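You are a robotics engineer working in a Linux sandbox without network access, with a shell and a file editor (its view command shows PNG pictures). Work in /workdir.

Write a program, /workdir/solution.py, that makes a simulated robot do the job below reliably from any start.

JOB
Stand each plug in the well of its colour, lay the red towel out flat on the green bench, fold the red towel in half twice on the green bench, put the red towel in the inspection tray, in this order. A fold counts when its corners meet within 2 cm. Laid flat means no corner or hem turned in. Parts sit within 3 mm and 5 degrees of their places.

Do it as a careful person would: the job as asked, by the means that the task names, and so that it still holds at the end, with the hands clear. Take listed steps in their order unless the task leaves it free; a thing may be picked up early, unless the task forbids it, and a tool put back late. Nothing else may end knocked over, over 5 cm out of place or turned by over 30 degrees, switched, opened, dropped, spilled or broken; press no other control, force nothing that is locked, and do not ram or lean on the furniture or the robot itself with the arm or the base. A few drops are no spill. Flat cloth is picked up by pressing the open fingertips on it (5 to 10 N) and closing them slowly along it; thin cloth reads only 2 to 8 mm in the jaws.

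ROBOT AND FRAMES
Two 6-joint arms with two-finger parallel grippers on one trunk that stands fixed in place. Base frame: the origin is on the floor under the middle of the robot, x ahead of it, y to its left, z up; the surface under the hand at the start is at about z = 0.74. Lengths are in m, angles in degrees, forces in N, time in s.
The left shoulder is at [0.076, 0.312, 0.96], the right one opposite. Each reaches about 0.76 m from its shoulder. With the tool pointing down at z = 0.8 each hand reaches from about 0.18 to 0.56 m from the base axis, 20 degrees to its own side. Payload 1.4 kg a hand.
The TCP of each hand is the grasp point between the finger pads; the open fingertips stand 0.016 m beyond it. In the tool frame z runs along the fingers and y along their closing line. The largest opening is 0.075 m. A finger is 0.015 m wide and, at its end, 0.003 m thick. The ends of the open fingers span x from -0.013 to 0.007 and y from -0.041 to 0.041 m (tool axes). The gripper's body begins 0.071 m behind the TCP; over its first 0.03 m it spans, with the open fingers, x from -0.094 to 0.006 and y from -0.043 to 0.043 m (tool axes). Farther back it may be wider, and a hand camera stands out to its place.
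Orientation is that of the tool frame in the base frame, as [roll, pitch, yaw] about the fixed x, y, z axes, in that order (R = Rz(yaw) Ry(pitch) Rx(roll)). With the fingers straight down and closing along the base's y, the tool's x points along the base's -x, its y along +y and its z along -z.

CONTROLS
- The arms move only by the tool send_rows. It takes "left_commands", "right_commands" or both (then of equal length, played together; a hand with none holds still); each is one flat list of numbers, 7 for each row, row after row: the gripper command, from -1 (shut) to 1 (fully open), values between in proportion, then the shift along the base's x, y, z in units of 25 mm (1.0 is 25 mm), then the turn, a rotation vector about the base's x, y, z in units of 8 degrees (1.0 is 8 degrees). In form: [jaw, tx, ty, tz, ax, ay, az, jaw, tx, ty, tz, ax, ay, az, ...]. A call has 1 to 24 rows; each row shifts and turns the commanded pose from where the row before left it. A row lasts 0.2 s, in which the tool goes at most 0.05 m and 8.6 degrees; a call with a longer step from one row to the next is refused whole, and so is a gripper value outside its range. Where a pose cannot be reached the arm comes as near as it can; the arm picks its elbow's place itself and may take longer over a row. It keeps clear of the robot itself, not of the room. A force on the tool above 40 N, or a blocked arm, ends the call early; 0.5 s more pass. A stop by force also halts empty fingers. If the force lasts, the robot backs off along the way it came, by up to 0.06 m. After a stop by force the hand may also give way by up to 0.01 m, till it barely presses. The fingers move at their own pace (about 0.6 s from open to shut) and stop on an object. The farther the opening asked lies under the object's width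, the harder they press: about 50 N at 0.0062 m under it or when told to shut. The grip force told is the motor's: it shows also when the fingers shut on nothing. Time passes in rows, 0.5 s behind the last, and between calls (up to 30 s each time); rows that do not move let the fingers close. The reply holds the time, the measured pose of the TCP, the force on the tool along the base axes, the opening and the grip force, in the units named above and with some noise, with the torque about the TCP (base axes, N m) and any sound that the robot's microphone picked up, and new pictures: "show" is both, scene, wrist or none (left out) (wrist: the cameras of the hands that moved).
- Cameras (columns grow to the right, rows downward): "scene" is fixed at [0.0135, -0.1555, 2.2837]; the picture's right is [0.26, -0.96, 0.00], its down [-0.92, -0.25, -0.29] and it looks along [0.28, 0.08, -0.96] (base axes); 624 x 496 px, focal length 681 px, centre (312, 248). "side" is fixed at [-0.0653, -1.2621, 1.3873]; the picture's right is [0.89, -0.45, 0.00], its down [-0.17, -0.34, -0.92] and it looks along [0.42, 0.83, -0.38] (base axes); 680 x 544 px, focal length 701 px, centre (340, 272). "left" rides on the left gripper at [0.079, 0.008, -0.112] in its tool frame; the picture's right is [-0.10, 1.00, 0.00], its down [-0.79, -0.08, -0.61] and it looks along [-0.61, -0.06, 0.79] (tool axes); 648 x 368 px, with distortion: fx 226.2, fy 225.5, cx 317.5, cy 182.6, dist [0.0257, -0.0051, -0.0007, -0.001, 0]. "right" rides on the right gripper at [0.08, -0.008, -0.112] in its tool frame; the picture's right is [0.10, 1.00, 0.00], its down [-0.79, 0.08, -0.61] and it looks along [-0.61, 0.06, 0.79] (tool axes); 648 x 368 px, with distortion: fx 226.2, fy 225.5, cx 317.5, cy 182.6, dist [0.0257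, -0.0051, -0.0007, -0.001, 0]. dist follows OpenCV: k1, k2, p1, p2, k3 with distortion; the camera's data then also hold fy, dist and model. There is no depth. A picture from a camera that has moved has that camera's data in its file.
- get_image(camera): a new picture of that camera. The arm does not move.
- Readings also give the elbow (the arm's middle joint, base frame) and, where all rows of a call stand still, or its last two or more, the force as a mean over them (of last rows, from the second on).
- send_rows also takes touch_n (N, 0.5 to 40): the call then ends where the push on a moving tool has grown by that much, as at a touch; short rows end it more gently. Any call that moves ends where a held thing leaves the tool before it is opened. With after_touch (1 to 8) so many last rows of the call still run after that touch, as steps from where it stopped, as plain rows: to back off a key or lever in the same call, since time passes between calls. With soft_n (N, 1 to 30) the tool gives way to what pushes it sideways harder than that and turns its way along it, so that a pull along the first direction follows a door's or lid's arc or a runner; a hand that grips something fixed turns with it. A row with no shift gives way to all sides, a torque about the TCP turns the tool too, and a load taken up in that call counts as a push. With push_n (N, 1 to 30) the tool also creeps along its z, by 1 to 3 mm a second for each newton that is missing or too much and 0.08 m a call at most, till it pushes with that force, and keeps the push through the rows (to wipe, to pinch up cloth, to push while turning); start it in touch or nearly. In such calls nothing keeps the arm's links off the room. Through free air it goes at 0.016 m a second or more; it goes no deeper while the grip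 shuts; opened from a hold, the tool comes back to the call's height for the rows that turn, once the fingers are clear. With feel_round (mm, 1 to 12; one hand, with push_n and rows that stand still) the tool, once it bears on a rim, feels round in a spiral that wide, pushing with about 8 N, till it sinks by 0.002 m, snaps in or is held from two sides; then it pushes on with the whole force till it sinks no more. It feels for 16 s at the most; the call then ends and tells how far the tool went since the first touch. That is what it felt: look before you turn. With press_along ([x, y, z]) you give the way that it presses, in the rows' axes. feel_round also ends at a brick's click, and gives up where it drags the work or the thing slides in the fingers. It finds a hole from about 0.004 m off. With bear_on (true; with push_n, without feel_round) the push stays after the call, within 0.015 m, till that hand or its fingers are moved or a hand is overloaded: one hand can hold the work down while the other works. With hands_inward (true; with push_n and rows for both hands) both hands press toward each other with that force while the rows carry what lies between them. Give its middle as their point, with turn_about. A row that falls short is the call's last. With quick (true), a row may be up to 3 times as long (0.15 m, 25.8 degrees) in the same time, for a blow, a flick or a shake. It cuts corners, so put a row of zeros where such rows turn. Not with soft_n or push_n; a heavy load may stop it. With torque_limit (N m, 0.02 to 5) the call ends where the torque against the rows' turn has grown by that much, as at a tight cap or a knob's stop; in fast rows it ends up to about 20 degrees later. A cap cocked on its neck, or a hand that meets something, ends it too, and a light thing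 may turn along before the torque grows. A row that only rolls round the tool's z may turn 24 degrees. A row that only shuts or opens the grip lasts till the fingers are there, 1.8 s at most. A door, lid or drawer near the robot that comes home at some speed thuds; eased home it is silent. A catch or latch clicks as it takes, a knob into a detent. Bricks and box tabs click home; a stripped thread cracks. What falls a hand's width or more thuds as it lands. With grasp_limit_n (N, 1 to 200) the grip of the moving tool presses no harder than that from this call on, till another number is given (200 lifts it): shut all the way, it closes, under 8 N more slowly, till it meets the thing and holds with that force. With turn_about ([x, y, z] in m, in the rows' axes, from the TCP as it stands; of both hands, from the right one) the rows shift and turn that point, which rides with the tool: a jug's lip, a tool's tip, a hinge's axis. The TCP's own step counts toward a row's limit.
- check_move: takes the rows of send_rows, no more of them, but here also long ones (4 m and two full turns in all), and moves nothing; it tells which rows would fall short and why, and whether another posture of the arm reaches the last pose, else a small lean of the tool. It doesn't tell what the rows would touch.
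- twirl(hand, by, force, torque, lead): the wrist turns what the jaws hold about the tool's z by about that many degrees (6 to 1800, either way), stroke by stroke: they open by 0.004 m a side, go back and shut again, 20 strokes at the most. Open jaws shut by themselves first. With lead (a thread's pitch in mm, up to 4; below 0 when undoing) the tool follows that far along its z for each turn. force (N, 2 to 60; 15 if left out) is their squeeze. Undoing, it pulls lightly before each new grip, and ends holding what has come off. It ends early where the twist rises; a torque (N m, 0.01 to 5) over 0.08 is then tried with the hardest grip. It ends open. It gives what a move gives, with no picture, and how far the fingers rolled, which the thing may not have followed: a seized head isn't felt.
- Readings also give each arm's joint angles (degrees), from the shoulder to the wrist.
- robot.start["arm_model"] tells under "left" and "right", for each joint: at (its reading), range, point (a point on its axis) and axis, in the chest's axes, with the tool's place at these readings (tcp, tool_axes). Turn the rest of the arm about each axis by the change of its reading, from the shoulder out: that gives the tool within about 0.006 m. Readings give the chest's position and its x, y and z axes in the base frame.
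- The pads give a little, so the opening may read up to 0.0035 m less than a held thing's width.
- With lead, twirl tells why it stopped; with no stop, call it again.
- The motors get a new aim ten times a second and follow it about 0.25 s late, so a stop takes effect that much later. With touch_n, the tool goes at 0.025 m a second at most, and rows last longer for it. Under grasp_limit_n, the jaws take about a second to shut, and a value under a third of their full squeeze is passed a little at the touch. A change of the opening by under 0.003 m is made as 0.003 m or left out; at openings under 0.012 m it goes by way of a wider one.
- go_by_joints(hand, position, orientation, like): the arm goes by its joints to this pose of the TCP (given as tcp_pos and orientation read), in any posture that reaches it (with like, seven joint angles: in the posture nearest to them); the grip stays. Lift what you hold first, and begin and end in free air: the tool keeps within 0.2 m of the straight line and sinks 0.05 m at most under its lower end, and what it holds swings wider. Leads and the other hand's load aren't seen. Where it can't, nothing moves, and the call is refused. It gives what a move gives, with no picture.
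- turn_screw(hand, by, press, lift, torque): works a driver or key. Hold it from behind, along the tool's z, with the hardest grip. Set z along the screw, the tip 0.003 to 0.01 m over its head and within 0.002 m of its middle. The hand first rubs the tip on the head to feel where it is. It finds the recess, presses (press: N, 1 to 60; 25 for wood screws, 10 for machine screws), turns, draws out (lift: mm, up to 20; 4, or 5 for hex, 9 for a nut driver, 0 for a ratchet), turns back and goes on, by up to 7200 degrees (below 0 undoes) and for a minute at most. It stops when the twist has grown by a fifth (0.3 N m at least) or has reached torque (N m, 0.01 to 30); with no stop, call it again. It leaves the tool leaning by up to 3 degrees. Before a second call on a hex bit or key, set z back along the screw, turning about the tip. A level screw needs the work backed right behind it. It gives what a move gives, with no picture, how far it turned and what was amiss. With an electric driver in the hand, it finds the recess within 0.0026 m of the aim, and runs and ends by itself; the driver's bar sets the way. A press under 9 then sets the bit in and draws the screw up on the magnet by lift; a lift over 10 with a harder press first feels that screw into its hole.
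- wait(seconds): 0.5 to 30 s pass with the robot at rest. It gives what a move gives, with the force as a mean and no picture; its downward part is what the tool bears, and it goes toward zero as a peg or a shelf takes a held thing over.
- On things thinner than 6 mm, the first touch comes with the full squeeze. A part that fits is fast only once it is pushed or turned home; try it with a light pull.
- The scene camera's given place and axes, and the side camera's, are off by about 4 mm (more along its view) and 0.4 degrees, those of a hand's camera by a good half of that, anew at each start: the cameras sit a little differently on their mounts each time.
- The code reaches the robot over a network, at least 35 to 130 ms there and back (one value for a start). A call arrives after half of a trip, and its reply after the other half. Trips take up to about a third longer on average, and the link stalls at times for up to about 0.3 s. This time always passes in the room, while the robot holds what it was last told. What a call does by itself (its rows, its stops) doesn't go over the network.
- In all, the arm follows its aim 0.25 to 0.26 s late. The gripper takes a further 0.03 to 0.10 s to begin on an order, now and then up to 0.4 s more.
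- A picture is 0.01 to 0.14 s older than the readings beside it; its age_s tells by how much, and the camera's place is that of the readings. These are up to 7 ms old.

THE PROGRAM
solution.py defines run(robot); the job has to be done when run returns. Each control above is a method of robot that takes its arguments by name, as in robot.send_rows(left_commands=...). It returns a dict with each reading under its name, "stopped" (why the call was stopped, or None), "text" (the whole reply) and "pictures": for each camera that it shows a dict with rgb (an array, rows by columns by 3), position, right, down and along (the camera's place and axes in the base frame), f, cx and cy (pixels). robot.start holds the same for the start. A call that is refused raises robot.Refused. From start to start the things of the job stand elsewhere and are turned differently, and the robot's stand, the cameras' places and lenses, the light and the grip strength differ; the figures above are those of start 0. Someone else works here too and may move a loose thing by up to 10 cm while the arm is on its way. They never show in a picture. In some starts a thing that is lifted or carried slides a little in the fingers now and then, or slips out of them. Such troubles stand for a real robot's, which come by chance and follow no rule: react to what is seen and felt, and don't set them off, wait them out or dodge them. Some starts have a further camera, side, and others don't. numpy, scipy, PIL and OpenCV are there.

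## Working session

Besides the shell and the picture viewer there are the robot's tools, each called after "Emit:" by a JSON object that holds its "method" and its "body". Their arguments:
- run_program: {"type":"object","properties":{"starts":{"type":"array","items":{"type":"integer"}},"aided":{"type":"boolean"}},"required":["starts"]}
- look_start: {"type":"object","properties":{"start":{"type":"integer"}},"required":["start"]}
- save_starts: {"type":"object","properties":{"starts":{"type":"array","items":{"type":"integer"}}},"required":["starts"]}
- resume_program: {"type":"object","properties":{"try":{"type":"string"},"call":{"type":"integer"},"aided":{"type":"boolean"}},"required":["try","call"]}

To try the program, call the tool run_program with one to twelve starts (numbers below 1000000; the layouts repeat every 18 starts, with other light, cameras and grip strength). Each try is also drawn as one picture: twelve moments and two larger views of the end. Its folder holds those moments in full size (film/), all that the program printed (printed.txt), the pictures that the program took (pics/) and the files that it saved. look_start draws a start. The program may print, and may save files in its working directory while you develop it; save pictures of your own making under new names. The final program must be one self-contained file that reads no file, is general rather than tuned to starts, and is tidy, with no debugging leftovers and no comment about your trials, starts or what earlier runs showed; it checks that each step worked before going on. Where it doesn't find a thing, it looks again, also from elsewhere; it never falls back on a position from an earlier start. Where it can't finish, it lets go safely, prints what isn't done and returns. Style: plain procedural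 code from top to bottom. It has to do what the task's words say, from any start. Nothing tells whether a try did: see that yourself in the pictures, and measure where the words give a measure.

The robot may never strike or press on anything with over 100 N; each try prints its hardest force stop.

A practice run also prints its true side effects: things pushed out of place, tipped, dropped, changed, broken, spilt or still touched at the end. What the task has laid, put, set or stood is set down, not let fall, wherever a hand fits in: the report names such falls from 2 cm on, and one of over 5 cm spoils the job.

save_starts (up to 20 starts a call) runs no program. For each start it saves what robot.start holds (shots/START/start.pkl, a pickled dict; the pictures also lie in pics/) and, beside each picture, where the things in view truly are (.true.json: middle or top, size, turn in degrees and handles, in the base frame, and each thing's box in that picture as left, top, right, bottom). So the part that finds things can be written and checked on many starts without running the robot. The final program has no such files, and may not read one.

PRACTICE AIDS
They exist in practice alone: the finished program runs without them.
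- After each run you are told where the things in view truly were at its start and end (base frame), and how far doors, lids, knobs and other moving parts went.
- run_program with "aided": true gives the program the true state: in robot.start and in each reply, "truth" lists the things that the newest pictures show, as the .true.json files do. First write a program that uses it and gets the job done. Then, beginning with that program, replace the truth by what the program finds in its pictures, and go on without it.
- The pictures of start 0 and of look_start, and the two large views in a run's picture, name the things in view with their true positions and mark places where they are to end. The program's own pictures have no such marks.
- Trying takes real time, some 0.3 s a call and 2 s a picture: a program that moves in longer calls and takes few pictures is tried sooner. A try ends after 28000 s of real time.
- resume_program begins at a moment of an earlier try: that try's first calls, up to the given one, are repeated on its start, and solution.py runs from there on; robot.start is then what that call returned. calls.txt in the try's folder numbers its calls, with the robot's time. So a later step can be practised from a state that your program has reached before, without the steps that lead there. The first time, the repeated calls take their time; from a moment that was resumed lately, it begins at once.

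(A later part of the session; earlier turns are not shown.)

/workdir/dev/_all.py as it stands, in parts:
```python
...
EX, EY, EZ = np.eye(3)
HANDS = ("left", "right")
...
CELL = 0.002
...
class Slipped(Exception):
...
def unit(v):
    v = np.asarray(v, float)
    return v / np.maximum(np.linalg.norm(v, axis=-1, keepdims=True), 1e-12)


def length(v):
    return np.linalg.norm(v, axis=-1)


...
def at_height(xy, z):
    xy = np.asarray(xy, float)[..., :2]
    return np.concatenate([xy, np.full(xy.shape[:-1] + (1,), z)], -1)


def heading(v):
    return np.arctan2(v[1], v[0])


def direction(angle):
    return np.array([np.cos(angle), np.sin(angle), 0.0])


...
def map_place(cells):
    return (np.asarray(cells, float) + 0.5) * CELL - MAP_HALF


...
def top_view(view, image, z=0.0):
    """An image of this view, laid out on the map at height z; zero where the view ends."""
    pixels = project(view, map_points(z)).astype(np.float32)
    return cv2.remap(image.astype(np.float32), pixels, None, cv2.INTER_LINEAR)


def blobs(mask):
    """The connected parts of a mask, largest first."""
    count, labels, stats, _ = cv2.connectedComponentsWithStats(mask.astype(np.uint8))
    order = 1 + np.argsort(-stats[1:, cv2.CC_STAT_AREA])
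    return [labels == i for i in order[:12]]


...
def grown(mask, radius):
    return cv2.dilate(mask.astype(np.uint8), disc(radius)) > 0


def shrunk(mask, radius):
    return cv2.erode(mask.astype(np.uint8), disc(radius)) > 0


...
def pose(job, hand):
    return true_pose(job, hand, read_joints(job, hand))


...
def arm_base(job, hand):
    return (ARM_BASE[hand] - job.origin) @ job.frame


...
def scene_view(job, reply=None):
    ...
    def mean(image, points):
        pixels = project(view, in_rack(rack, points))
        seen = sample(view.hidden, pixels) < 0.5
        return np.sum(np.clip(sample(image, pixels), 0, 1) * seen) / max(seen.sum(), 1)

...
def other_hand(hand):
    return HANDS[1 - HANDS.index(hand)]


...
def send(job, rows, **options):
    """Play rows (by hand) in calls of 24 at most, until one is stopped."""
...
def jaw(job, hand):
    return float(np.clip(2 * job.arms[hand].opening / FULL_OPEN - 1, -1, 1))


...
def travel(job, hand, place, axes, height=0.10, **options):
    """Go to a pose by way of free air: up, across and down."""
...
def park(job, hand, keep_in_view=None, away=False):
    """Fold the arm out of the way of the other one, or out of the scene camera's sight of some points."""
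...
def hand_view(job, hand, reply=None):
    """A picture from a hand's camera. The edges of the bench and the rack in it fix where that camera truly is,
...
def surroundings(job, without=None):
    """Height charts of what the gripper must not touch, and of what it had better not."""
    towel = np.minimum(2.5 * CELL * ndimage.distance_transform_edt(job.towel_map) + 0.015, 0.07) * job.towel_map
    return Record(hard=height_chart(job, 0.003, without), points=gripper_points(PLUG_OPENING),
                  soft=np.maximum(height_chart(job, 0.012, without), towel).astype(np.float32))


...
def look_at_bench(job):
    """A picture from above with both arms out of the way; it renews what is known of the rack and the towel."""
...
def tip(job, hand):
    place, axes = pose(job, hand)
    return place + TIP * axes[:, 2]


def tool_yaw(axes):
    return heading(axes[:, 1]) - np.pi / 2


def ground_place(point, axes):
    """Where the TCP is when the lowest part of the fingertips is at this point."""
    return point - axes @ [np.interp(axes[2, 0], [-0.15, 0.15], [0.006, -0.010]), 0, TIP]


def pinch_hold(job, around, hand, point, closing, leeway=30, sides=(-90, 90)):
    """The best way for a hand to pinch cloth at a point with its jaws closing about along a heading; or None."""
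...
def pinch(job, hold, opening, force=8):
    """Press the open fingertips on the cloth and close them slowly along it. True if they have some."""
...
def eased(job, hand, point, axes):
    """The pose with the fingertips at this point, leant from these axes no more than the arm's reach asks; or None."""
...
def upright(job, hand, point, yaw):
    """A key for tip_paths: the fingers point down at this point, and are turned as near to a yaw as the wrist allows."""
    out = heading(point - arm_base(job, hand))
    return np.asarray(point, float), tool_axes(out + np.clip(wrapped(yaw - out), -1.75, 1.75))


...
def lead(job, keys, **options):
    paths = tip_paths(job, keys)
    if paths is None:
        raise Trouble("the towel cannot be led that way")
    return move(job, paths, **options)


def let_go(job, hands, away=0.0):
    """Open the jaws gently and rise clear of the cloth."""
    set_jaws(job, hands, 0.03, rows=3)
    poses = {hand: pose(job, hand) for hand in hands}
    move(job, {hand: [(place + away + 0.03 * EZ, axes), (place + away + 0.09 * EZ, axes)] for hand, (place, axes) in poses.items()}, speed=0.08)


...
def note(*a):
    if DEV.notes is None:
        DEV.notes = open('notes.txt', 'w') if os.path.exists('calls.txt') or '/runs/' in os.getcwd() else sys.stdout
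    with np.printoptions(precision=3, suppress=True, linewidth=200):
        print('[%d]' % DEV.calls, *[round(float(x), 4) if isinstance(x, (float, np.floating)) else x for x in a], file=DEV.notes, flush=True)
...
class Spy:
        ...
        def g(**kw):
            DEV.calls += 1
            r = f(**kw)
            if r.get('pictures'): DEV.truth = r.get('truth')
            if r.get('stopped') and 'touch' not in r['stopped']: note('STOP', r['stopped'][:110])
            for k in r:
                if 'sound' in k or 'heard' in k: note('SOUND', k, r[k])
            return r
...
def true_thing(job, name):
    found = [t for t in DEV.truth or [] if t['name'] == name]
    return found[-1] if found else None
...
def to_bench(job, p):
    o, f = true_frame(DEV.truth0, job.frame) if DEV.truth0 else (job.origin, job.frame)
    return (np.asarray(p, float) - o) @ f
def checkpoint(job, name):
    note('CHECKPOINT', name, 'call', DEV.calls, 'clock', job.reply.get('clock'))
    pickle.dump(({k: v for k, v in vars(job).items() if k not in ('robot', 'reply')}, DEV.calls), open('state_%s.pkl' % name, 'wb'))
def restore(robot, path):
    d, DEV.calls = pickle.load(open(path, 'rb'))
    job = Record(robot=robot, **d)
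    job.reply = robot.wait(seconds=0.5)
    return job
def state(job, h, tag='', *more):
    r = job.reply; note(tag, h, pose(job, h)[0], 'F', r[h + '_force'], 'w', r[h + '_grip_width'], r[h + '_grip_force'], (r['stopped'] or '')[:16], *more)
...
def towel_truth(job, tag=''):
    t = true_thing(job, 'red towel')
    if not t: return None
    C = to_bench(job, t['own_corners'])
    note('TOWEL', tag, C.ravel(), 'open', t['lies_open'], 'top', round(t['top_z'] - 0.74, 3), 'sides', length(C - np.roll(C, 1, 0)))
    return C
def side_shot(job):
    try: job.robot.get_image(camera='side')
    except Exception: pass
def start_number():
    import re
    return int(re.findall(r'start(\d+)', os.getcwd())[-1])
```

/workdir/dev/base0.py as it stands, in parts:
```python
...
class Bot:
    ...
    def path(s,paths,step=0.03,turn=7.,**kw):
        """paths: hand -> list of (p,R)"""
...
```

```bash
cd /workdir; cat src/62_plug_moves.py; cat dev/build.sh dev/last.sh dev/pics.py dev/lib.py dev/t29.py dev/t30.py dev/resume.txt
```

```text
# ---------------------------------------------------------------- finding the plugs

def loose_colours(job):
    return [colour for colour in COLOURS if colour not in job.seated]


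def lost_colours(job):
    return [colour for colour in COLOURS if colour not in job.plugs]


def look_at_bench(job):
    """A picture from above with both arms out of the way; it renews what is known of the rack and the towel."""
    points = map_points()[::20, ::20].reshape(-1, 3)
    for hand in HANDS:
        park(job, hand, points[np.all(np.abs(points[:, :2]) < BENCH_HALF, 1)])
    view = scene_view(job)
    rack = find_rack(view)
    if rack is not None and max(length(well_place(rack, c) - well_place(job.rack, c)) for c in COLOURS) > 0.003:
        job.rack = rack
        for colour in job.seated:
            job.plugs[colour].foot = well_place(rack, colour) + WELL_FLOOR * EZ
    red = blobs(grown(shrunk(top_view(view, view.red, 0.015) > 0.5, 2), 2))
    job.towel_map = red[0] if red else np.zeros(map_points().shape[:2], bool)
    return view


def viewpoints(job, target):
    """Poses from which a hand's camera sees a place from above, each from another side than those before."""
    options, sights = [], []
    for hand, turn, lean, back in itertools.product(HANDS, range(-135, 136, 45), (10, 30, 50), (0.14, 0.22)):
        out = heading(target - arm_base(job, hand))
        for toward in (out, out + np.radians(turn)):
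            axes = tool_axes(out + np.radians(turn), np.radians(lean), toward)
            place = at_height(target, 0.04) - back * axes[:, 2]
            q = motor_joints(job, hand, place, axes)
            if slack(q) > 4 and room(job, hand, q) > 0.02:
                sight = unit(target - place - axes @ job.arms[hand].mount_place)
                options.append(Record(hand=hand, place=place, axes=axes, q=q, sight=sight, cost=3 * back + 1.5 * sight[2]))
    while options:
        apart = lambda option: min([length(option.sight - sight) for sight in sights] + [0.7])
        best = min(options, key=lambda option: option.cost - 3 * apart(option)
                   + 0.1 * np.abs(option.q - read_joints(job, option.hand)).max())
        sights.append(best.sight)
        options = [option for option in options if apart(option) > 0.25]
        yield best


def note_plug(job, colour, fit):
    """Keep where a plug was found, and whether that is in its well."""
    if fit.up[2] > np.cos(np.radians(14)):
        fit.foot, fit.up = handle_middle(fit) - GRIP_HEIGHT * EZ, EZ
        ground = float(tray_height(job, fit.foot))
        fit.foot[2] = min([ground] + [WELL_FLOOR] * (ground == RACK_TOP), key=lambda floor: abs(floor - fit.foot[2]))
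        if length(fit.foot - well_place(job.rack, colour) - WELL_FLOOR * EZ) < 0.005:
            job.seated.add(colour)
    job.plugs[colour] = fit


def inspect(job, target, count=3):
    """Look at a place from several sides for the plugs that are lost."""
    views = []
    for point in itertools.islice(viewpoints(job, target), count):
        if not lost_colours(job):
            break
        travel(job, point.hand, point.place, point.axes, rest=1)
        views.append(hand_view(job, point.hand))
        for colour in lost_colours(job):
            fits = filter(None, (plug_in_two(job, (earlier, views[-1]), colour, target) for earlier in views[:-1]))
            fit = max(fits, key=lambda fit: fit.score, default=None)
            check_plug(job, colour, fit)  #DEV
            if fit and fit.score > 0.52 and all(length(handle_middle(fit) - handle_middle(other)) > 0.012
                                                for other in job.plugs.values()):
                note_plug(job, colour, fit)


def search_plugs(job, everywhere):
    """Look for the lost plugs where the scene camera shows their colours and round the towel; then, if so told, all over."""
    view = look_at_bench(job)
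    leads = [fit.foot for lying in (False, True) for fit in plugs_in(job, view, lost_colours(job), lying).values()]
    if job.towel_map.any():
        leads.append(at_height(map_place(np.argwhere(job.towel_map).mean(0)), 0.0))
    if everywhere:
        leads += [at_height(job.rack, 0.0)] + [np.array([x, y, 0.0]) for x in (-0.25, 0.0) for y in (0.32, 0.0, -0.32)]
    for i, lead in enumerate(leads):
        if all(length(lead - earlier) > 0.05 for earlier in leads[:i]):
            inspect(job, lead)


# ---------------------------------------------------------------- standing the plugs in their wells

def drift(job, hand, view):
    """How far the tool, as its camera finds it, is from where the arm's model has it."""
    return view.tool[0] - pose(job, hand)[0]


def settle(job, hand, place, axes):
    """Take out the last millimetres that friction leaves."""
    for _ in range(3):
        if length(pose(job, hand)[0] - place) < 0.0008:
            break
        move(job, {hand: [(place, axes)]}, rest=1)


def refit_plug(view, colour, plug):
    """Where a view shows a plug that is about where it was, or None. A flat sight says little about the distance."""
    middle = handle_middle(plug)
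    fit = fit_plug([view], colour, [*middle, np.arccos(plug.up[2]), heading(plug.up)], [0.016, 0.016, 0, 0, 0.3 * (plug.up[2] < 1)])
    sight = unit(middle - view.place)
    away = unit(at_height(sight, 0.0))
    fit.foot = fit.foot - away * ((handle_middle(fit) - middle) @ away) * ramp(-sight[2], 0.6, 0.1)
    return fit if fit.score > 0.4 and length(handle_middle(fit) - middle) < 0.012 else None


def take_plug(job, colour, hold):
    """Look at the plug closely, grip its handle and lift it. Returns its foot in the tool frame, or None."""
    hand, plug = hold.hand, job.plugs.pop(colour)
    job.arms[hand].opening = PLUG_OPENING
    travel(job, hand, grip_place(colour, plug.foot, plug.up, hold.axes) + 0.06 * EZ, hold.axes, rest=1)
    view = hand_view(job, hand)
    fit = refit_plug(view, colour, plug) or (plug if colour in job.confirmed else None)
    job.confirmed.discard(colour)
    check_plug(job, colour, fit)  #DEV
    if fit is None:
        return None
    foot, axes = fit.foot - drift(job, hand, view), rotation(EZ * (heading(fit.up) - heading(plug.up)) * (plug.up[2] < 1)) @ hold.axes
    place = grip_place(colour, foot, fit.up, axes)
    move(job, {hand: [(place + 0.032 * EZ, axes)]}, speed=0.08, rest=1)
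    settle(job, hand, place + 0.032 * EZ, axes)
    if move(job, {hand: [(place, axes)]}, speed=0.04, rest=1, touch_n=TOUCH):
        settle(job, hand, place, axes)
    if pose(job, hand)[0][2] - place[2] < 0.008:
        set_jaws(job, hand, 0.0, rows=2)
    place, held = pose(job, hand)
    state(job, hand, "gripped")  #DEV
    width = job.reply[hand + "_grip_width"]
    if not 0.009 < width < (0.016 if fit.up[2] < 1 else 0.019):
        set_jaws(job, hand, PLUG_OPENING)
        shift(job, hand, 0.07 * EZ)
        if fit.up[2] < 0.3 and abs(width + 0.001 - 2 * FOOT_RADIUS[colour]) < 0.002:
            # The jaws met the foot: the plug lies the other way round.
            job.plugs[colour] = Record(foot=at_height(fit.foot + PLUG_TOP * fit.up, fit.foot[2]), up=fit.up * [-1, -1, 1])
        return None
    job.arms[hand].least_width = 0.007
    shift(job, hand, CARRY_RISE * EZ, speed=0.10)
    return held.T @ (foot - place) * [1, 0, 1]


def carry_plug(job, hold, grip, foot):
    """Bring the held plug over a place, at the height that clears the other things."""
    travel(job, hold.hand, at_height(foot, CARRY_RISE) - hold.axes @ grip, hold.axes, height=0.08, rest=1)


def release_plug(job, hand):
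    set_jaws(job, hand, PLUG_OPENING, rows=2)
    shift(job, hand, 0.06 * EZ, speed=0.08, rest=1)


def set_plug_down(job, colour, hold, grip):
    carry_plug(job, hold, grip, hold.foot)
    place = hold.foot - hold.axes @ grip
    move(job, {hold.hand: [(place + 0.02 * EZ, hold.axes)]}, speed=0.08, rest=1)
    move(job, {hold.hand: [(place - 0.008 * EZ, hold.axes)]}, speed=0.025, rest=1, touch_n=TOUCH)
    state(job, hold.hand, "set down", pose(job, hold.hand)[0] - place)  #DEV
    release_plug(job, hold.hand)
    job.plugs[colour] = Record(foot=hold.foot, up=hold.up)


def well_in_view(job, view, colour):
    """The middle of a well's floor as this view shows it; None if the rack isn't where it was."""
    edges = lambda change: [rack_edges(job.rack + change), well_edges(job.rack + change, loose_colours(job))]
    change, _, agreeing = fit_edges(lambda _: view, edges, np.diag([0.002, 0.002, 0.012]) ** 2, (5, 3, 2))
    note("  rack", agreeing, change * 1000)  #DEV
    return well_place(job.rack + change, colour) + WELL_FLOOR * EZ if agreeing >= 18 else None


def insert_plug(job, colour, hold, grip):
    """Lower the held plug into its well and let go; if it won't go in, keep it and return False."""
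    hand, axes, well, depth = hold.hand, hold.axes, hold.foot, RACK_TOP - WELL_FLOOR
    carry_plug(job, hold, grip, well)
    if well_in_view(job, hand_view(job, hand), colour) is None:
        return False
    for attempt in range(4):
        above = well - axes @ grip + (depth + 0.011) * EZ
        move(job, {hand: [(above, axes)]}, speed=0.08, rest=1)
        settle(job, hand, above, axes)
        view = hand_view(job, hand)
        seen = well_in_view(job, view, colour)
        well = well if seen is None else seen
        tcp, held = view.tool
        fit = fit_foot(view, colour, tcp + held @ grip, EZ, np.array([0.0025, 0.001, 0.001 if attempt else 0.002]))
        check_held(job, hand, colour, view, grip, fit)  #DEV
        grip = held.T @ (fit.foot - tcp) if fit.score > 0.8 else grip
        place = well - held @ grip - drift(job, hand, view)
        settle(job, hand, at_height(place, above[2]), axes)
        move(job, {hand: [(place - 0.002 * EZ, axes)]}, speed=0.025, rest=1, touch_n=TOUCH)
        left = pose(job, hand)[0][2] - place[2]
        state(job, hand, "down", (pose(job, hand)[0] - place) * 1000)  #DEV
        if left > depth / 2 and attempt > 0:
            send(job, {hand: [[jaw(job, hand), 0, 0, 0, 0, 0, 0]] * 3}, push_n=8, feel_round=5, press_along=[0, 0, -1])
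            state(job, hand, "felt", (pose(job, hand)[0] - place) * 1000, job.reply["text"][-200:])  #DEV
        if pose(job, hand)[0][2] - place[2] < depth / 2:
            release_plug(job, hand)
            return True
        grip = grip - held.T @ EZ * np.clip(left - depth, -0.002, 0.008)
        shift(job, hand, 0.025 * EZ, speed=0.05)
    return False


def shows_seated(job, view, colour):
    well = well_place(job.rack, colour) + WELL_FLOOR * EZ
    fit = fit_plug([view], colour, [*well + GRIP_HEIGHT * EZ, 0, 0], [0.008, 0.008, 0, 0, 0])
    check_plug(job, colour, fit, well)  #DEV
    return fit.score > 0.33 and length(fit.foot - well) < 0.006


def move_plug(job, colour, plan):
    """Carry out a plan, and look for the plug again if it isn't where it should be."""
    where = plan.take.foot
    try:
        grip = take_plug(job, colour, plan.take)
        job.tries[colour] += grip is None or plan.last
        if grip is not None and not plan.last:
            set_plug_down(job, colour, plan.put, grip)
        elif grip is not None and insert_plug(job, colour, plan.put, grip):
            where = plan.put.foot
            if shows_seated(job, hand_view(job, plan.put.hand), colour):
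                note_plug(job, colour, Record(foot=where, up=EZ))
        elif grip is not None:
            set_plug_down(job, colour, plan.take, grip)
            look_at_bench(job)
    except Slipped:
        note("SLIPPED", colour)  #DEV
        where = at_height(pose(job, plan.take.hand)[0], 0.0)
        set_jaws(job, plan.take.hand, PLUG_OPENING)
    if colour not in job.plugs:
        inspect(job, where)
        if colour in job.plugs and length(job.plugs[colour].foot - plan.take.foot) < 0.008:
            job.confirmed.add(colour)


def next_plug(job):
    """The colour of the plug that is easiest to take and a plan for it, or None."""
    def effort(colour):
        plug = job.plugs[colour]
        takes = ways_to_hold(job, surroundings(job, colour), colour, plug.foot, plug.up, HOLDS, range(0, 360, 45))
        return min([take.cost for take in takes.values()] + [30]) + 2 * job.tries[colour]

    for colour in sorted((colour for colour in loose_colours(job) if colour in job.plugs), key=effort):
        plan = plan_plug(job, colour)
        if plan is not None:
            note("PLAN", colour, plan.take.hand, plan.cost, plan.take.foot, plan.take.up, plan.put.foot, np.degrees(np.arcsin(-plan.take.axes[2, 0])))  #DEV
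            return colour, plan
    return None


def seat_plugs(job):
    view = look_at_bench(job)
    for colour, fit in plugs_in(job, view, lost_colours(job)).items():
        if fit.score > 0.6:
            note_plug(job, colour, fit)
    if lost_colours(job):
        search_plugs(job, everywhere=False)
    stuck = 0
    for _ in range(24):
        choice = next_plug(job)
        if choice is not None:
            move_plug(job, *choice)
        elif not loose_colours(job) or stuck == 1:
            break
        else:
            stuck += 1
            search_plugs(job, everywhere=True)
    if loose_colours(job):
        raise Trouble("not in their wells: the %s plugs" % ", ".join(loose_colours(job)))
#!/bin/bash
# usage: build.sh [experiment.py]   (dev build)   |   build.sh final
cd /workdir
if [ "$1" == "final" ]; then
  cat src/*.py | grep -v '#DEV$' > solution.py
elif [ -n "$1" ]; then
  cat $(ls src/*.py | grep -v 90_) dev/devtools.py dev/$1 > solution.py
else
  cat src/*.py dev/devtools.py > solution.py
fi
python3 -m py_compile solution.py && wc -l solution.py
#!/bin/bash
# notes of the newest runs (n back), without view lines
cd /workdir; for r in $(ls runs | tail -${1:-1}); do echo == $r; grep -v "\] view\|  tip \|STOP.*changed by as much" runs/$r/notes.txt | cut -c1-${2:-200}; done
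import cv2,glob,sys,numpy as np
# pics.py run pattern [cols] [width] [first] [last]
r,pat=sys.argv[1:3]; cols=int(sys.argv[3]) if len(sys.argv)>3 else 4; w=int(sys.argv[4]) if len(sys.argv)>4 else 476
fs=sorted(f for p in pat.split(',') for f in glob.glob(f'/workdir/runs/{r}/pics/*{p}.png') if '/000_' not in f)
fs=fs[int(sys.argv[5]) if len(sys.argv)>5 else 0:int(sys.argv[6]) if len(sys.argv)>6 else None]
ims=[]
for f in fs:
    i=cv2.imread(f); i=cv2.resize(i,(w,int(w*i.shape[0]/i.shape[1])),interpolation=cv2.INTER_AREA); cv2.putText(i,f.split('/')[-1][:-4],(2,12),0,0.45,(255,0,255),1); ims.append(i)
h=max(i.shape[0] for i in ims); out=np.zeros((-(-len(ims)//cols)*h,cols*w,3),np.uint8)
for k,i in enumerate(ims): out[k//cols*h:k//cols*h+i.shape[0],k%cols*w:(k%cols+1)*w]=i
cv2.imwrite('/workdir/dev/a.png',out); print(len(ims))
import glob, os
_src=''.join(open(f).read() for f in sorted(glob.glob('/workdir/src/*.py')))+open('/workdir/dev/devtools.py').read()
open('/workdir/dev/_all.py','w').write(_src)
from _all import *
import _all, json
np.set_printoptions(suppress=True,linewidth=200,precision=3)
def load_view(path):
    d=pickle.load(open(path,'rb')); v=Record(**d); v.raw=cv2.imdecode(v.png,1); v.rgb=v.raw[...,::-1].astype(np.float32); add_colours(v); v.hidden=cv2.imdecode(v.hid,0).astype(np.float32) if 'hid' in d else np.zeros_like(v.light); v.job=Record(rack=d.get('rack'),leaflet=d.get('leaflet') and Record(**d['leaflet']),frame=v.frame,origin=v.origin); return v
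def sheet(ims,cols,path='/workdir/dev/a.png',scale=1):
    h=max(i.shape[0] for i in ims); w=max(i.shape[1] for i in ims); rows=-(-len(ims)//cols)
    out=np.zeros((rows*h,cols*w,3),np.uint8)
    for k,i in enumerate(ims):
        i=np.clip(i,0,255).astype(np.uint8); i=i if i.ndim==3 else cv2.cvtColor(i,cv2.COLOR_GRAY2BGR)
        out[k//cols*h:k//cols*h+i.shape[0],k%cols*w:k%cols*w+i.shape[1]]=i
    cv2.imwrite(path,out if scale==1 else cv2.resize(out,None,fx=scale,fy=scale,interpolation=cv2.INTER_AREA if scale<1 else cv2.INTER_CUBIC))
def dots(im,uv,col=(255,0,255),r=1):
    for u in np.reshape(uv,(-1,2)):
        if np.all(np.abs(u)<5000): cv2.circle(im,(int(round(u[0])),int(round(u[1]))),r,col,-1)
class FakeRobot:
    def __init__(s,pics): s.pics=pics
    def get_image(s,camera): return {'pictures':s.pics}
from lib import *
def ortho(v,cell=0.001,z=0.005,x=(-0.40,0.10),y=(-0.20,0.52)):
    X,Y=np.meshgrid(np.arange(x[1],x[0],-cell),np.arange(y[1],y[0],-cell),indexing='ij'); P=np.stack([X,Y,X*0+z],-1)
    pix=project(v,P).astype(np.float32); pix[unit(P-v.place)@v.axes[:,2]<0.3]=-10
    im=cv2.remap(v.raw,pix,None,cv2.INTER_CUBIC)
    def to(p): p=np.asarray(p); return np.stack([(y[1]-p[...,1])/cell,(x[1]-p[...,0])/cell],-1)
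    return im,to
def true_corners(v):
    t=[t for t in v.truth or [] if t['name']=='red towel']
    if not t: return None
    o,F=true_frame(v.truth0,v.frame); return (np.array(t[0]['own_corners'])-o)@F
if __name__=='__main__':
  ims=[]
  for r in sys.argv[1:]:
    c0=pickle.load(open(f'../runs/{r}/state_plugs.pkl','rb'))[1]
    for f in sorted(glob.glob(f'../runs/{r}/v/*.pkl')):
        if pickle.load(open(f,'rb'))['calls']<=c0+2: continue
        v=load_view(f); C=true_corners(v)
        if v.name=='scene': im,to=ortho(v,0.00115); uv=to(C) if C is not None else []
        else: im=v.raw.copy(); uv=project(v,C) if C is not None else []
        for k,u in enumerate(uv): cv2.putText(im,str(k),tuple(np.int32(u).tolist()),0,0.5,(0,255,255),1); dots(im,u,(0,255,255),2)
        ims.append(im)
  sheet(ims[0::2][:3]+ims[1::2][:3]+ims[6::2][:3]+ims[7::2][:3],3)
from lib import *
def fake_job(st):
    d=pickle.load(open(f'../shots/{st}/start.pkl','rb'))
    job=new_job(Record(start=d)); job.robot=FakeRobot(d['pictures']); find_bench(job); v=scene_view(job); job.leaflet=find_leaflet(v) if st!=15 else None; job.rack=np.array([-0.261,-0.29,0])
    job.towel_map=blobs(top_view(v,v.red,0.02)>0.5)[0]&False
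    job.plugs={c:Record(foot=well_place(job.rack,c)+WELL_FLOOR*EZ,up=EZ) for c in COLOURS}
    return job
if __name__=='__main__':
 for st in (0,6,14,17,4,15):
  job=fake_job(st); print('layout',st,[arm_base(job,h)[:2] for h in HANDS])
  for holder in HANDS:
    c=other_hand(holder)
    for x,y in ((-0.15,0.05),(-0.15,0.15),(-0.05,0.05),(-0.05,0.15),(-0.25,0.1)):
        top=np.array([x,y,0.61]); P=eased(job,holder,*upright(job,holder,top,heading(top-arm_base(job,holder))))
        if P is None: print('  ',holder,x,y,'no hold'); continue
        hb=arm_balls(job,holder,motor_joints(job,holder,*P),0.01); ok=[]
        for yaw in range(-180,180,15):
            R=tool_axes(np.radians(yaw),np.radians(85)); good=99
            for back,z in ((0.14,0.20),(0.14,0.30),(-0.03,0.15),(-0.03,0.36),(0.06,0.15)):
                q=motor_joints(job,c,np.array([x,y,z])-back*R[:,2],R); b=arm_balls(job,c,q)
                good=min(good,slack(q),1000*room(job,c,q,other=hb),1000*((b[0][:,2]-b[1]).min()))
            if good>3: ok.append((yaw,round(good)))
        print('  ',holder,x,y,'lean',round(np.degrees(np.arccos(-P[1][2,2]))),ok)
008_start0 plugs
008_start14 plugs
```

View /workdir/start0/pics/000_scene.png

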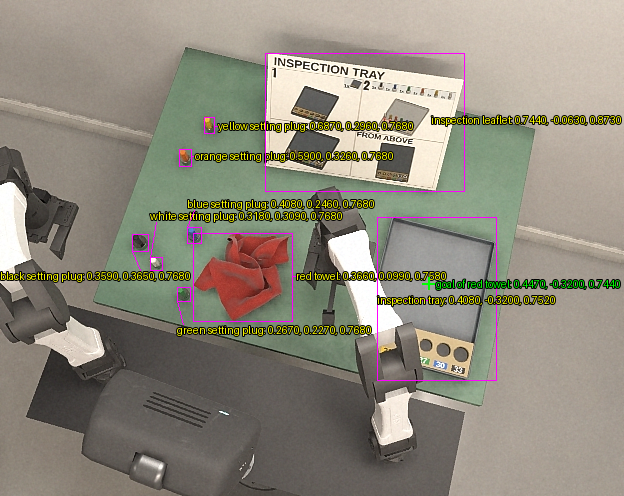

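```bash
cd /workdir; mkdir -p old; cp src/74_spread.py old/74_spread_air.py
cat > src/74_spread.py <<'EOF'


# ---------------------------------------------------------------- spreading the towel

def red_points(view, z=0.004):
    """The places on the bench that the towel covers in a view."""
    red = (top_view(view, view.red, z) > 0.5) & (top_view(view, view.hidden, z) < 0.5)
    parts = blobs(grown(shrunk(red, 1), 1))
    parts = [part for part in parts if part.sum() > 0.05 * parts[0].sum()]
    return at_height(map_place(np.argwhere(sum(parts))), 0.0) if parts else np.zeros((0, 3))


def outermost(points, outward):
    """The tip of an outline in some direction, the way inward from it, and the share of a disc about it that is covered."""
    reach_out = points @ outward
    end = points[reach_out > reach_out.max() - 0.002].mean(0)
    near = points[length(points - end) < 0.045]
    return Record(tip=end, inward=unit(near.mean(0) - end), share=len(near) * CELL ** 2 / (np.pi * 0.045 ** 2))


def corner_hold(job, hand, corner, depth=0.022):
    return pinch_hold(job, surroundings(job), hand, corner.tip + depth * corner.inward, heading(corner.inward) + np.pi / 2)
EOF
cat > dev/towel_exp.py <<'EOF'
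def look(job,tag,wrist=False):
    view=look_at_bench(job); C=towel_truth(job,tag); side_shot(job); view.mask=job.towel_map
    if wrist:
        mid=at_height(map_place(np.argwhere(job.towel_map).mean(0)),0.0)
        h=min(HANDS,key=lambda h:length(arm_base(job,h)-mid)); out=heading(mid-arm_base(job,h))
        P=eased(job,h,*upright(job,h,mid+0.2*EZ-0.03*direction(out),out))
        if P: travel(job,h,*P,rest=1); hand_view(job,h)
    job.towel_map=job.towel_map&False
    return C,view
def resume(robot):
    spec=[l.split() for l in open('/workdir/dev/resume.txt') if l.split() and l.split()[0].endswith('start%d'%start_number())][-1]
    return restore(Spy(robot),'/workdir/runs/%s/state_%s.pkl'%(spec[0],spec[1])),spec[2:]
EOF
cat > dev/t3_body.py <<'EOF'
def radial(job,h,p,turn=0): return upright(job,h,np.array(p,float),heading(np.array(p)-arm_base(job,h))+np.radians(turn))
def near_corner(job,C,p):
    if C is None: return None
    d=length((C-p)[:,:2]); return int(np.argmin(d)),round(float(d.min()),3)
def pair_keys(job,stops,yc,span,yaws):
    return {h:[upright(job,h,np.array([x,yc+s*span*k/2,z]),yaws[h]) for x,z,k in stops] for h,s in (('left',1),('right',-1))}
def mid_y(job,span): return np.clip((arm_base(job,'left')[1]+arm_base(job,'right')[1])/2,-0.12+span/2,0.42-span/2)
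def first_spread(job):
    C,view=look(job,'start')
    pts=red_points(view,0.015); around=surroundings(job); best=None
    for h,y0,s in (('left',-0.07,1),('right',0.36,-1)):
        keys=[radial(job,h,p) for p in ([-0.18,y0,0.52],[-0.18,y0+s*0.42,0.09],[-0.18,y0+s*0.49,0.05])]
        if any(eased(job,h,*k) is None for k in keys): continue
        for a in np.radians(np.arange(0,360,30)):
            c=outermost(pts,direction(a)); hold=corner_hold(job,h,c,0.02)
            if hold:
                hold.cost+=10*c.share+5*length(keys[0][0]-arm_base(job,h)); hold.keys=keys; hold.s=s
                if best is None or hold.cost<best.cost: best=hold
    h=best.hand; o=other_hand(h); note('HOLD',h,best.point,best.cost,np.degrees(best.yaw),near_corner(job,C,best.point))
    park(job,o,away=True)
    if not pinch(job,best,0.05): return False
    lead(job,{h:[(best.point+0.12*EZ,best.axes),radial(job,h,at_height(best.point,0.40)),best.keys[0]]},rest=4)
    side_shot(job)
    lead(job,{h:best.keys[1:]},speed=0.12,rest=1)
    view=scene_view(job); C=towel_truth(job,'dragged'); side_shot(job)
    c=outermost(red_points(view),-best.s*EY); note('trailing',c.tip,c.inward,c.share,near_corner(job,C,c.tip))
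    hold=corner_hold(job,o,c)
    job.arms[o].opening=0.05
    travel(job,o,ground_place(hold.point,hold.axes)+0.08*EZ,hold.axes,rest=1); hand_view(job,o)
    if not pinch(job,hold,0.05): return False
    hand_view(job,o)
    d=length(tip(job,h)-tip(job,o)); yc=mid_y(job,d); note('span',d,yc)
    yaws={k:tool_yaw(pose(job,k)[1]) for k in HANDS}
    lead(job,pair_keys(job,[(-0.16,0.12,0.95),(-0.03,0.34,0.97),(-0.02,0.34,1.02)],yc,d,yaws),speed=0.12,rest=3)
    for k in HANDS: state(job,k,'stretch',length(tip(job,'left')-tip(job,'right')))
    side_shot(job); towel_truth(job,'stretched')
    lead(job,pair_keys(job,[(-0.25,0.06,1.01),(-0.29,0.015,1.0)],yc,d,yaws),speed=0.10,rest=1)
    side_shot(job)
    let_go(job,[h]); park(job,h,away=True)
    view=scene_view(job); C=towel_truth(job,'triangle'); side_shot(job)
    checkpoint(job,'tri')
    c=outermost(red_points(view),EX); note('apex',c.tip,c.inward,c.share,near_corner(job,C,c.tip))
    hold=corner_hold(job,h,c)
    job.arms[h].opening=0.05
    travel(job,h,ground_place(hold.point,hold.axes)+0.08*EZ,hold.axes,rest=1); hand_view(job,h)
    if not pinch(job,hold,0.05): return False
    hand_view(job,h)
    d=length(tip(job,h)-tip(job,o)); yc=mid_y(job,d+0.08); note('span',d,yc)
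    v=tip(job,'left')-tip(job,'right'); turn=np.pi/2-heading(v)
    yaws={k:tool_yaw(pose(job,k)[1])+turn for k in HANDS}
    keys=pair_keys(job,[(-0.10,0.30,0.95),(0.0,0.39,0.97),(0.0,0.39,1.02)],yc,d,yaws)
    for k in HANDS: keys[k].insert(0,(tip(job,k)+0.1*EZ,pose(job,k)[1]))
    lead(job,keys,speed=0.12,rest=3)
    for k in HANDS: state(job,k,'stretch',length(tip(job,'left')-tip(job,'right')))
    side_shot(job); towel_truth(job,'stretched')
    lead(job,pair_keys(job,[(-0.27,0.06,1.01),(-0.31,0.03,1.0),(-0.31,0.008,1.0)],yc,d,yaws),speed=0.10,rest=1)
    side_shot(job)
    let_go(job,HANDS)
    C,view=look(job,'laid',True)
    checkpoint(job,'laid')
    return True
def run(robot):
    job,args=resume(robot)
    first_spread(job)
EOF
cat dev/towel_exp.py dev/t3_body.py > dev/exp_t3.py; dev/build.sh exp_t3.py
```

```text
1782 solution.py
```

Emit:
{"method": "resume_program", "body": {"try": "008_start14", "call": 271, "aided": true}}

```text
start 14: the program ran to its end; ended at 576 s after 65 calls; force stops 0; side effects: kt towel is still touched; picture: runs/012_start14/film.png
truly, at the start (base frame, m): white setting plug middle [0.573, 0.45, 0.768], turned -61.0 degrees; yellow setting plug middle [0.393, 0.391, 0.768], turned 35.0 degrees; orange setting plug middle [0.748, 0.447, 0.768], turned -49.0 degrees; green setting plug middle [0.485, 0.511, 0.768], turned 53.0 degrees; blue setting plug middle [0.414, 0.507, 0.768], turned -133.0 degrees; black setting plug middle [0.387, 0.579, 0.768], turned -151.0 degrees; red towel middle [0.317, 0.253, 0.76], its own corners [[0.342, 0.247, 0.741], [0.431, 0.2, 0.761], [0.242, 0.265, 0.741], [0.265, 0.336, 0.741]], 23% lying open; green bench top [0.548, 0.17, 0.74], turned -90.0 degrees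; inspection tray top [0.447, -0.12, 0.744], turned -90.0 degrees; inspection tray middle [0.408, -0.12, 0.752], turned -90.0 degrees
truly, at the end (base frame, m): white setting plug middle [0.294, -0.018, 0.776], turned 73.0 degrees; yellow setting plug middle [0.294, -0.058, 0.776], turned -40.0 degrees; orange setting plug middle [0.294, -0.098, 0.776], turned -149.0 degrees; green setting plug middle [0.294, -0.138, 0.776], turned 130.0 degrees; blue setting plug middle [0.294, -0.178, 0.776], turned 165.0 degrees; black setting plug middle [0.294, -0.218, 0.776], turned 105.0 degrees; red towel middle [0.13, -0.436, 0.808], its own corners [[0.166, -0.389, 0.761], [0.095, -0.494, 0.579], [0.176, -0.45, 0.72], [0.09, -0.406, 0.996]], 11% lying open; green bench top [0.548, 0.17, 0.74], turned -90.0 degrees; inspection tray top [0.447, -0.12, 0.744], turned -90.0 degrees; inspection tray middle [0.408, -0.12, 0.752], turned -90.0 degrees; inspection leaflet middle [0.755, 0.14, 0.873], turned -90.0 degrees
```

```bash
cd /workdir; dev/last.sh 1 220; python3 dev/pics.py 012_start14 side,left,right,scene 3 520
```

```text
== 012_start14
[273] TOWEL start [-0.206  0.077  0.001 -0.117  0.03   0.021 -0.306  0.095  0.001 -0.283  0.166  0.001] open 0.23 top 0.074 sides [0.118 0.103 0.201 0.075]
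[274] HOLD left [-0.142  0.043  0.   ] 4.8699 349.014 (1, 0.028)
[282] pressed left [-0.143  0.042  0.016] F [-2.0, -0.2, 9.8] w 0.0498 0.0  [ 0.846 -0.472 -0.162]
[284] pinched left [-0.143  0.043  0.016] F [0.5, -0.1, 9.7] w 0.0066 20.6  [ 1.436 -0.177  0.034]
[285] has cloth left [-0.143  0.042  0.022] F [0.2, 0.1, -1.9] w 0.0066 19.4  True
[291] TOWEL dragged [-0.155  0.132  0.007 -0.153  0.44   0.081 -0.178  0.177  0.013 -0.214  0.125  0.001] open 0.32 top 0.102 sides [0.06  0.317 0.273 0.064]
[292] trailing [-0.214  0.106  0.   ] [-0.224  0.975  0.   ] 0.3439 (3, 0.019)
[304] pressed right [-0.217  0.126  0.016] F [-0.5, 0.0, 4.7] w 0.0502 0.2  [2.172 6.48  0.941]
[306] pinched right [-0.214  0.14   0.013] F [-2.0, -5.2, 9.9] w 0.0066 22.0  [ 4.582 20.055 -2.287]
[307] has cloth right [-0.214  0.135  0.016] F [2.7, 4.3, 2.8] w 0.0066 21.2  True
[308] span 0.2785 0.0192
[310] stretch left [-0.028  0.16   0.356] F [-3.7, -1.2, -1.6] w 0.0063 18.6  0.2978
[310] stretch right [-0.035 -0.143  0.333] F [2.2, 3.0, 1.7] w 0.0043 7.4  0.2978
[311] TOWEL stretched [ 0.015 -0.087  0.173 -0.016  0.177  0.374  0.009 -0.086  0.294 -0.025 -0.155  0.322] open 0.23 top 0.386 sides [0.169 0.333 0.276 0.082]
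[318] TOWEL triangle [-0.134 -0.077  0.004 -0.27   0.205  0.002 -0.237 -0.087  0.046 -0.281 -0.139  0.024] open 0.37 top 0.055 sides [0.161 0.313 0.297 0.072]
[319] CHECKPOINT tri call 319 clock 549.3
[319] apex [-0.105 -0.053  0.   ] [-0.972  0.234  0.   ] 0.2892 (0, 0.038)
[333] pressed left [-0.128 -0.048  0.015] F [-0.4, 0.5, 11.4] w 0.0505 0.0  [-0.32  -0.185 -1.022]
[335] pinched left [-0.127 -0.047  0.015] F [-1.2, 1.2, 9.5] w 0.0 45.6  [ 0.665  0.307 -0.834]
[336] has cloth left [-0.128 -0.048  0.021] F [3.5, -0.9, -1.2] w 0.0 45.5  False
13
```

View /workdir/dev/a.png

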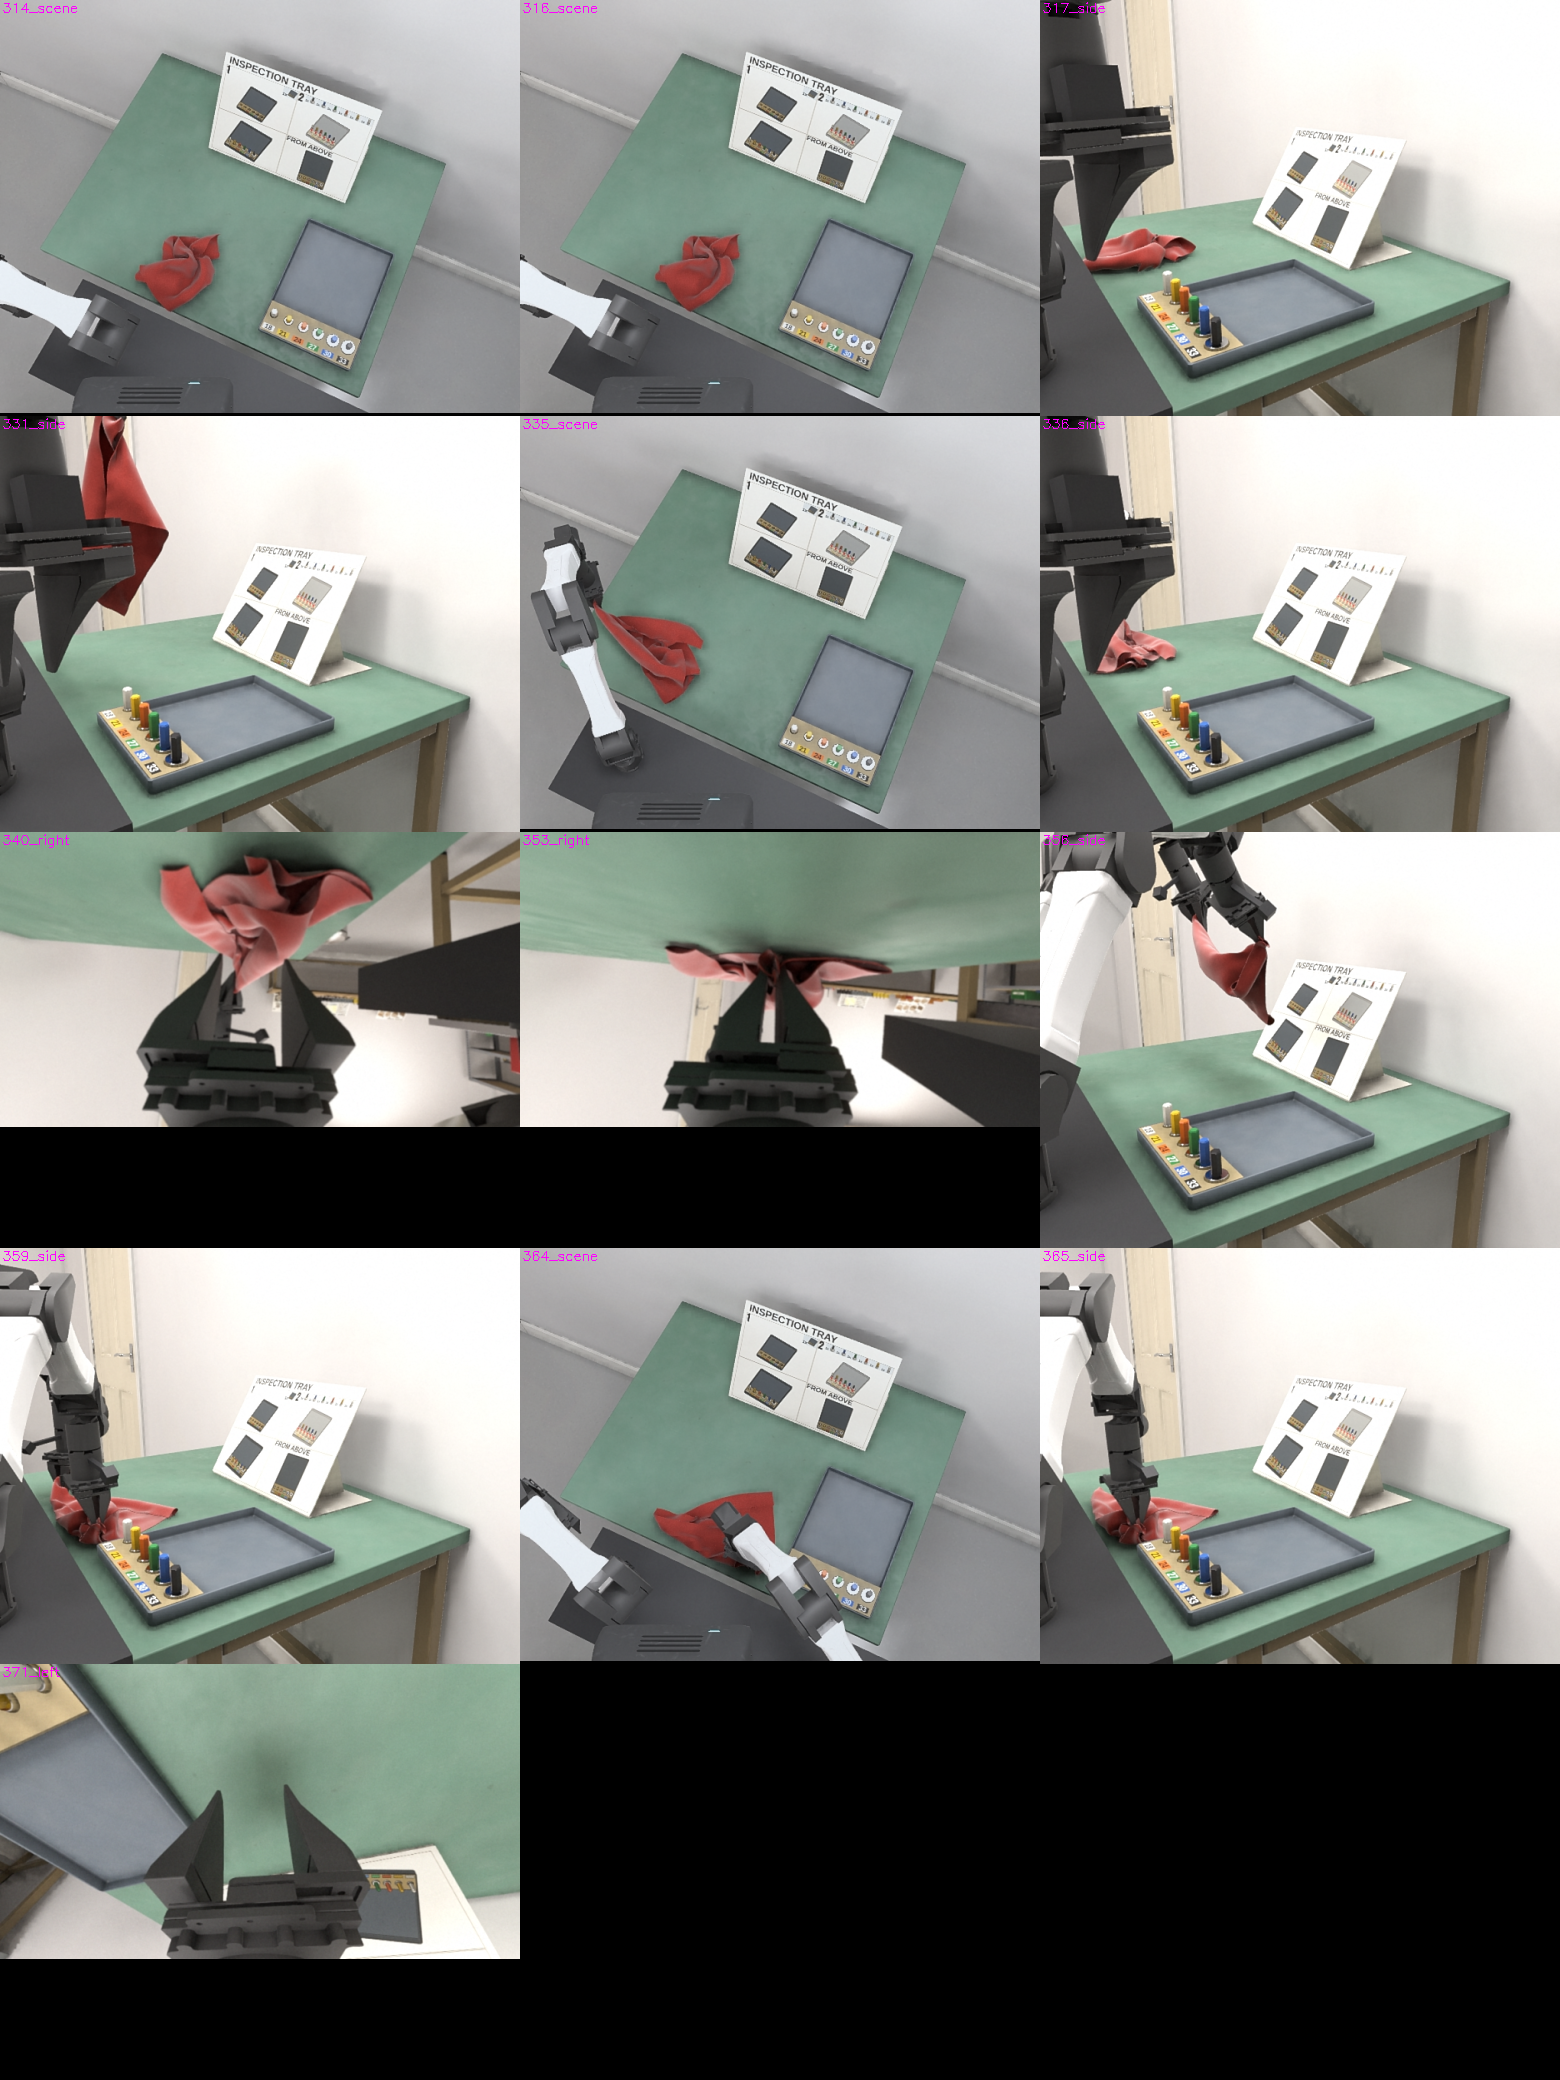

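```bash
cd /workdir; cat > dev/tw.py <<'EOF'
# tw.py RUN [cams] [cols] [size] [first] [last]: crops round the red towel
import cv2,glob,sys,numpy as np,os
a=sys.argv[1:]+[None]*6
r=a[0] if '_' in a[0] else sorted(os.listdir('/workdir/runs'))[-int(a[0])]; pat=a[1] or 'side,scene,left,right'; cols=int(a[2] or 6); S=int(a[3] or 250)
fs=sorted((f for p in pat.split(',') for f in glob.glob(f'/workdir/runs/{r}/pics/*{p}.png') if '/000_' not in f),key=lambda f:int(os.path.basename(f).split('_')[0]))
fs=fs[int(a[4] or 0):int(a[5]) if a[5] else None]; ims=[]
for f in fs:
    i=cv2.imread(f); g=i.astype(np.float32); red=(g[...,2]-g[...,1]-np.abs(g[...,1]-g[...,0]))/(g.sum(2)+30)>0.13
    n,l,st,_=cv2.connectedComponentsWithStats(cv2.morphologyEx(red.astype(np.uint8),cv2.MORPH_CLOSE,np.ones((9,9))))
    if n>1:
        x,y,w,h,_=st[1+np.argmax(st[1:,4])]; s=max(w,h,150)*1.25; c=(x+w/2,y+h/2)
    else: s=max(i.shape[:2]); c=(i.shape[1]/2,i.shape[0]/2)
    k=S/s; o=cv2.warpAffine(cv2.GaussianBlur(i,(0,0),max(0.01,0.35/k if k<1 else 0.01)),np.array([[k,0,S/2-k*c[0]],[0,k,S/2-k*c[1]]]),(S,S),flags=cv2.INTER_CUBIC)
    cv2.putText(o,os.path.basename(f)[:-4],(2,12),0,0.45,(255,0,255),1); ims.append(o)
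cols=min(cols,len(ims)); out=np.zeros((-(-len(ims)//cols)*S,cols*S,3),np.uint8)
for k,i in enumerate(ims): out[k//cols*S:(k//cols+1)*S,k%cols*S:(k%cols+1)*S]=i
cv2.imwrite('/workdir/dev/a.png',out); print(len(ims))
EOF
cat > dev/t4_body.py <<'EOF'
def radial(job,h,p,turn=0): return upright(job,h,np.array(p,float),heading(np.array(p)-arm_base(job,h))+np.radians(turn))
def hang_note(job,h,tag):
    side_shot(job); t=true_thing(job,'red towel')
    if t: C=to_bench(job,t['own_corners']); note(tag,'below',tip(job,h)[2]-C[:,2],'off',length((C-tip(job,h))[:,:2]),'w',job.reply[h+'_grip_width'])
def jerk(job,h,v,n,gap=1):
    v=job.frame@np.array(v,float)/0.025; j=jaw(job,h); z=[[j,0,0,0,0,0,0]]
    send(job,{h:(([[j,*v,0,0,0]]+z*gap+[[j,*-v,0,0,0]]+z*gap)*n+z*4)},quick=True)
def run(robot):
    job,args=resume(robot)
    C,view=look(job,'start'); note(true_thing(job,'red towel'))
    pts=red_points(view,0.015); around=surroundings(job); best=None
    for h,y0,s in (('left',-0.07,1),('right',0.36,-1)):
        keys=[radial(job,h,p) for p in ([-0.18,y0,0.52],[-0.18,y0+s*0.42,0.09],[-0.18,y0+s*0.49,0.05])]
        if any(eased(job,h,*k) is None for k in keys): continue
        for a in np.radians(np.arange(0,360,30)):
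            c=outermost(pts,direction(a)); hold=corner_hold(job,h,c,0.02)
            if hold:
                hold.cost+=10*c.share+5*length(keys[0][0]-arm_base(job,h)); hold.keys=keys; hold.s=s
                if best is None or hold.cost<best.cost: best=hold
    h=best.hand; o=other_hand(h)
    park(job,o,away=True)
    if not pinch(job,best,0.05): return False
    lead(job,{h:[(best.point+0.12*EZ,best.axes),radial(job,h,at_height(best.point,0.40)),radial(job,h,[-0.12,0.15,0.52])]},rest=4)
    hang_note(job,h,'hung')
    for v,n,gap in (([0,0,0.08],2,0),([0,0,0.14],2,0),([0,0,0.14],2,1),([0,0.10,0],3,0),([0,0.14,0],2,1),([0.10,0,0],3,0),([0,0,0.14],3,0)):
        jerk(job,h,v,n,gap); hang_note(job,h,'jerk %s %d %d'%(v,n,gap))
EOF
cat dev/towel_exp.py dev/t4_body.py > dev/exp_t4.py; dev/build.sh exp_t4.py
```

```text
1744 solution.py
```

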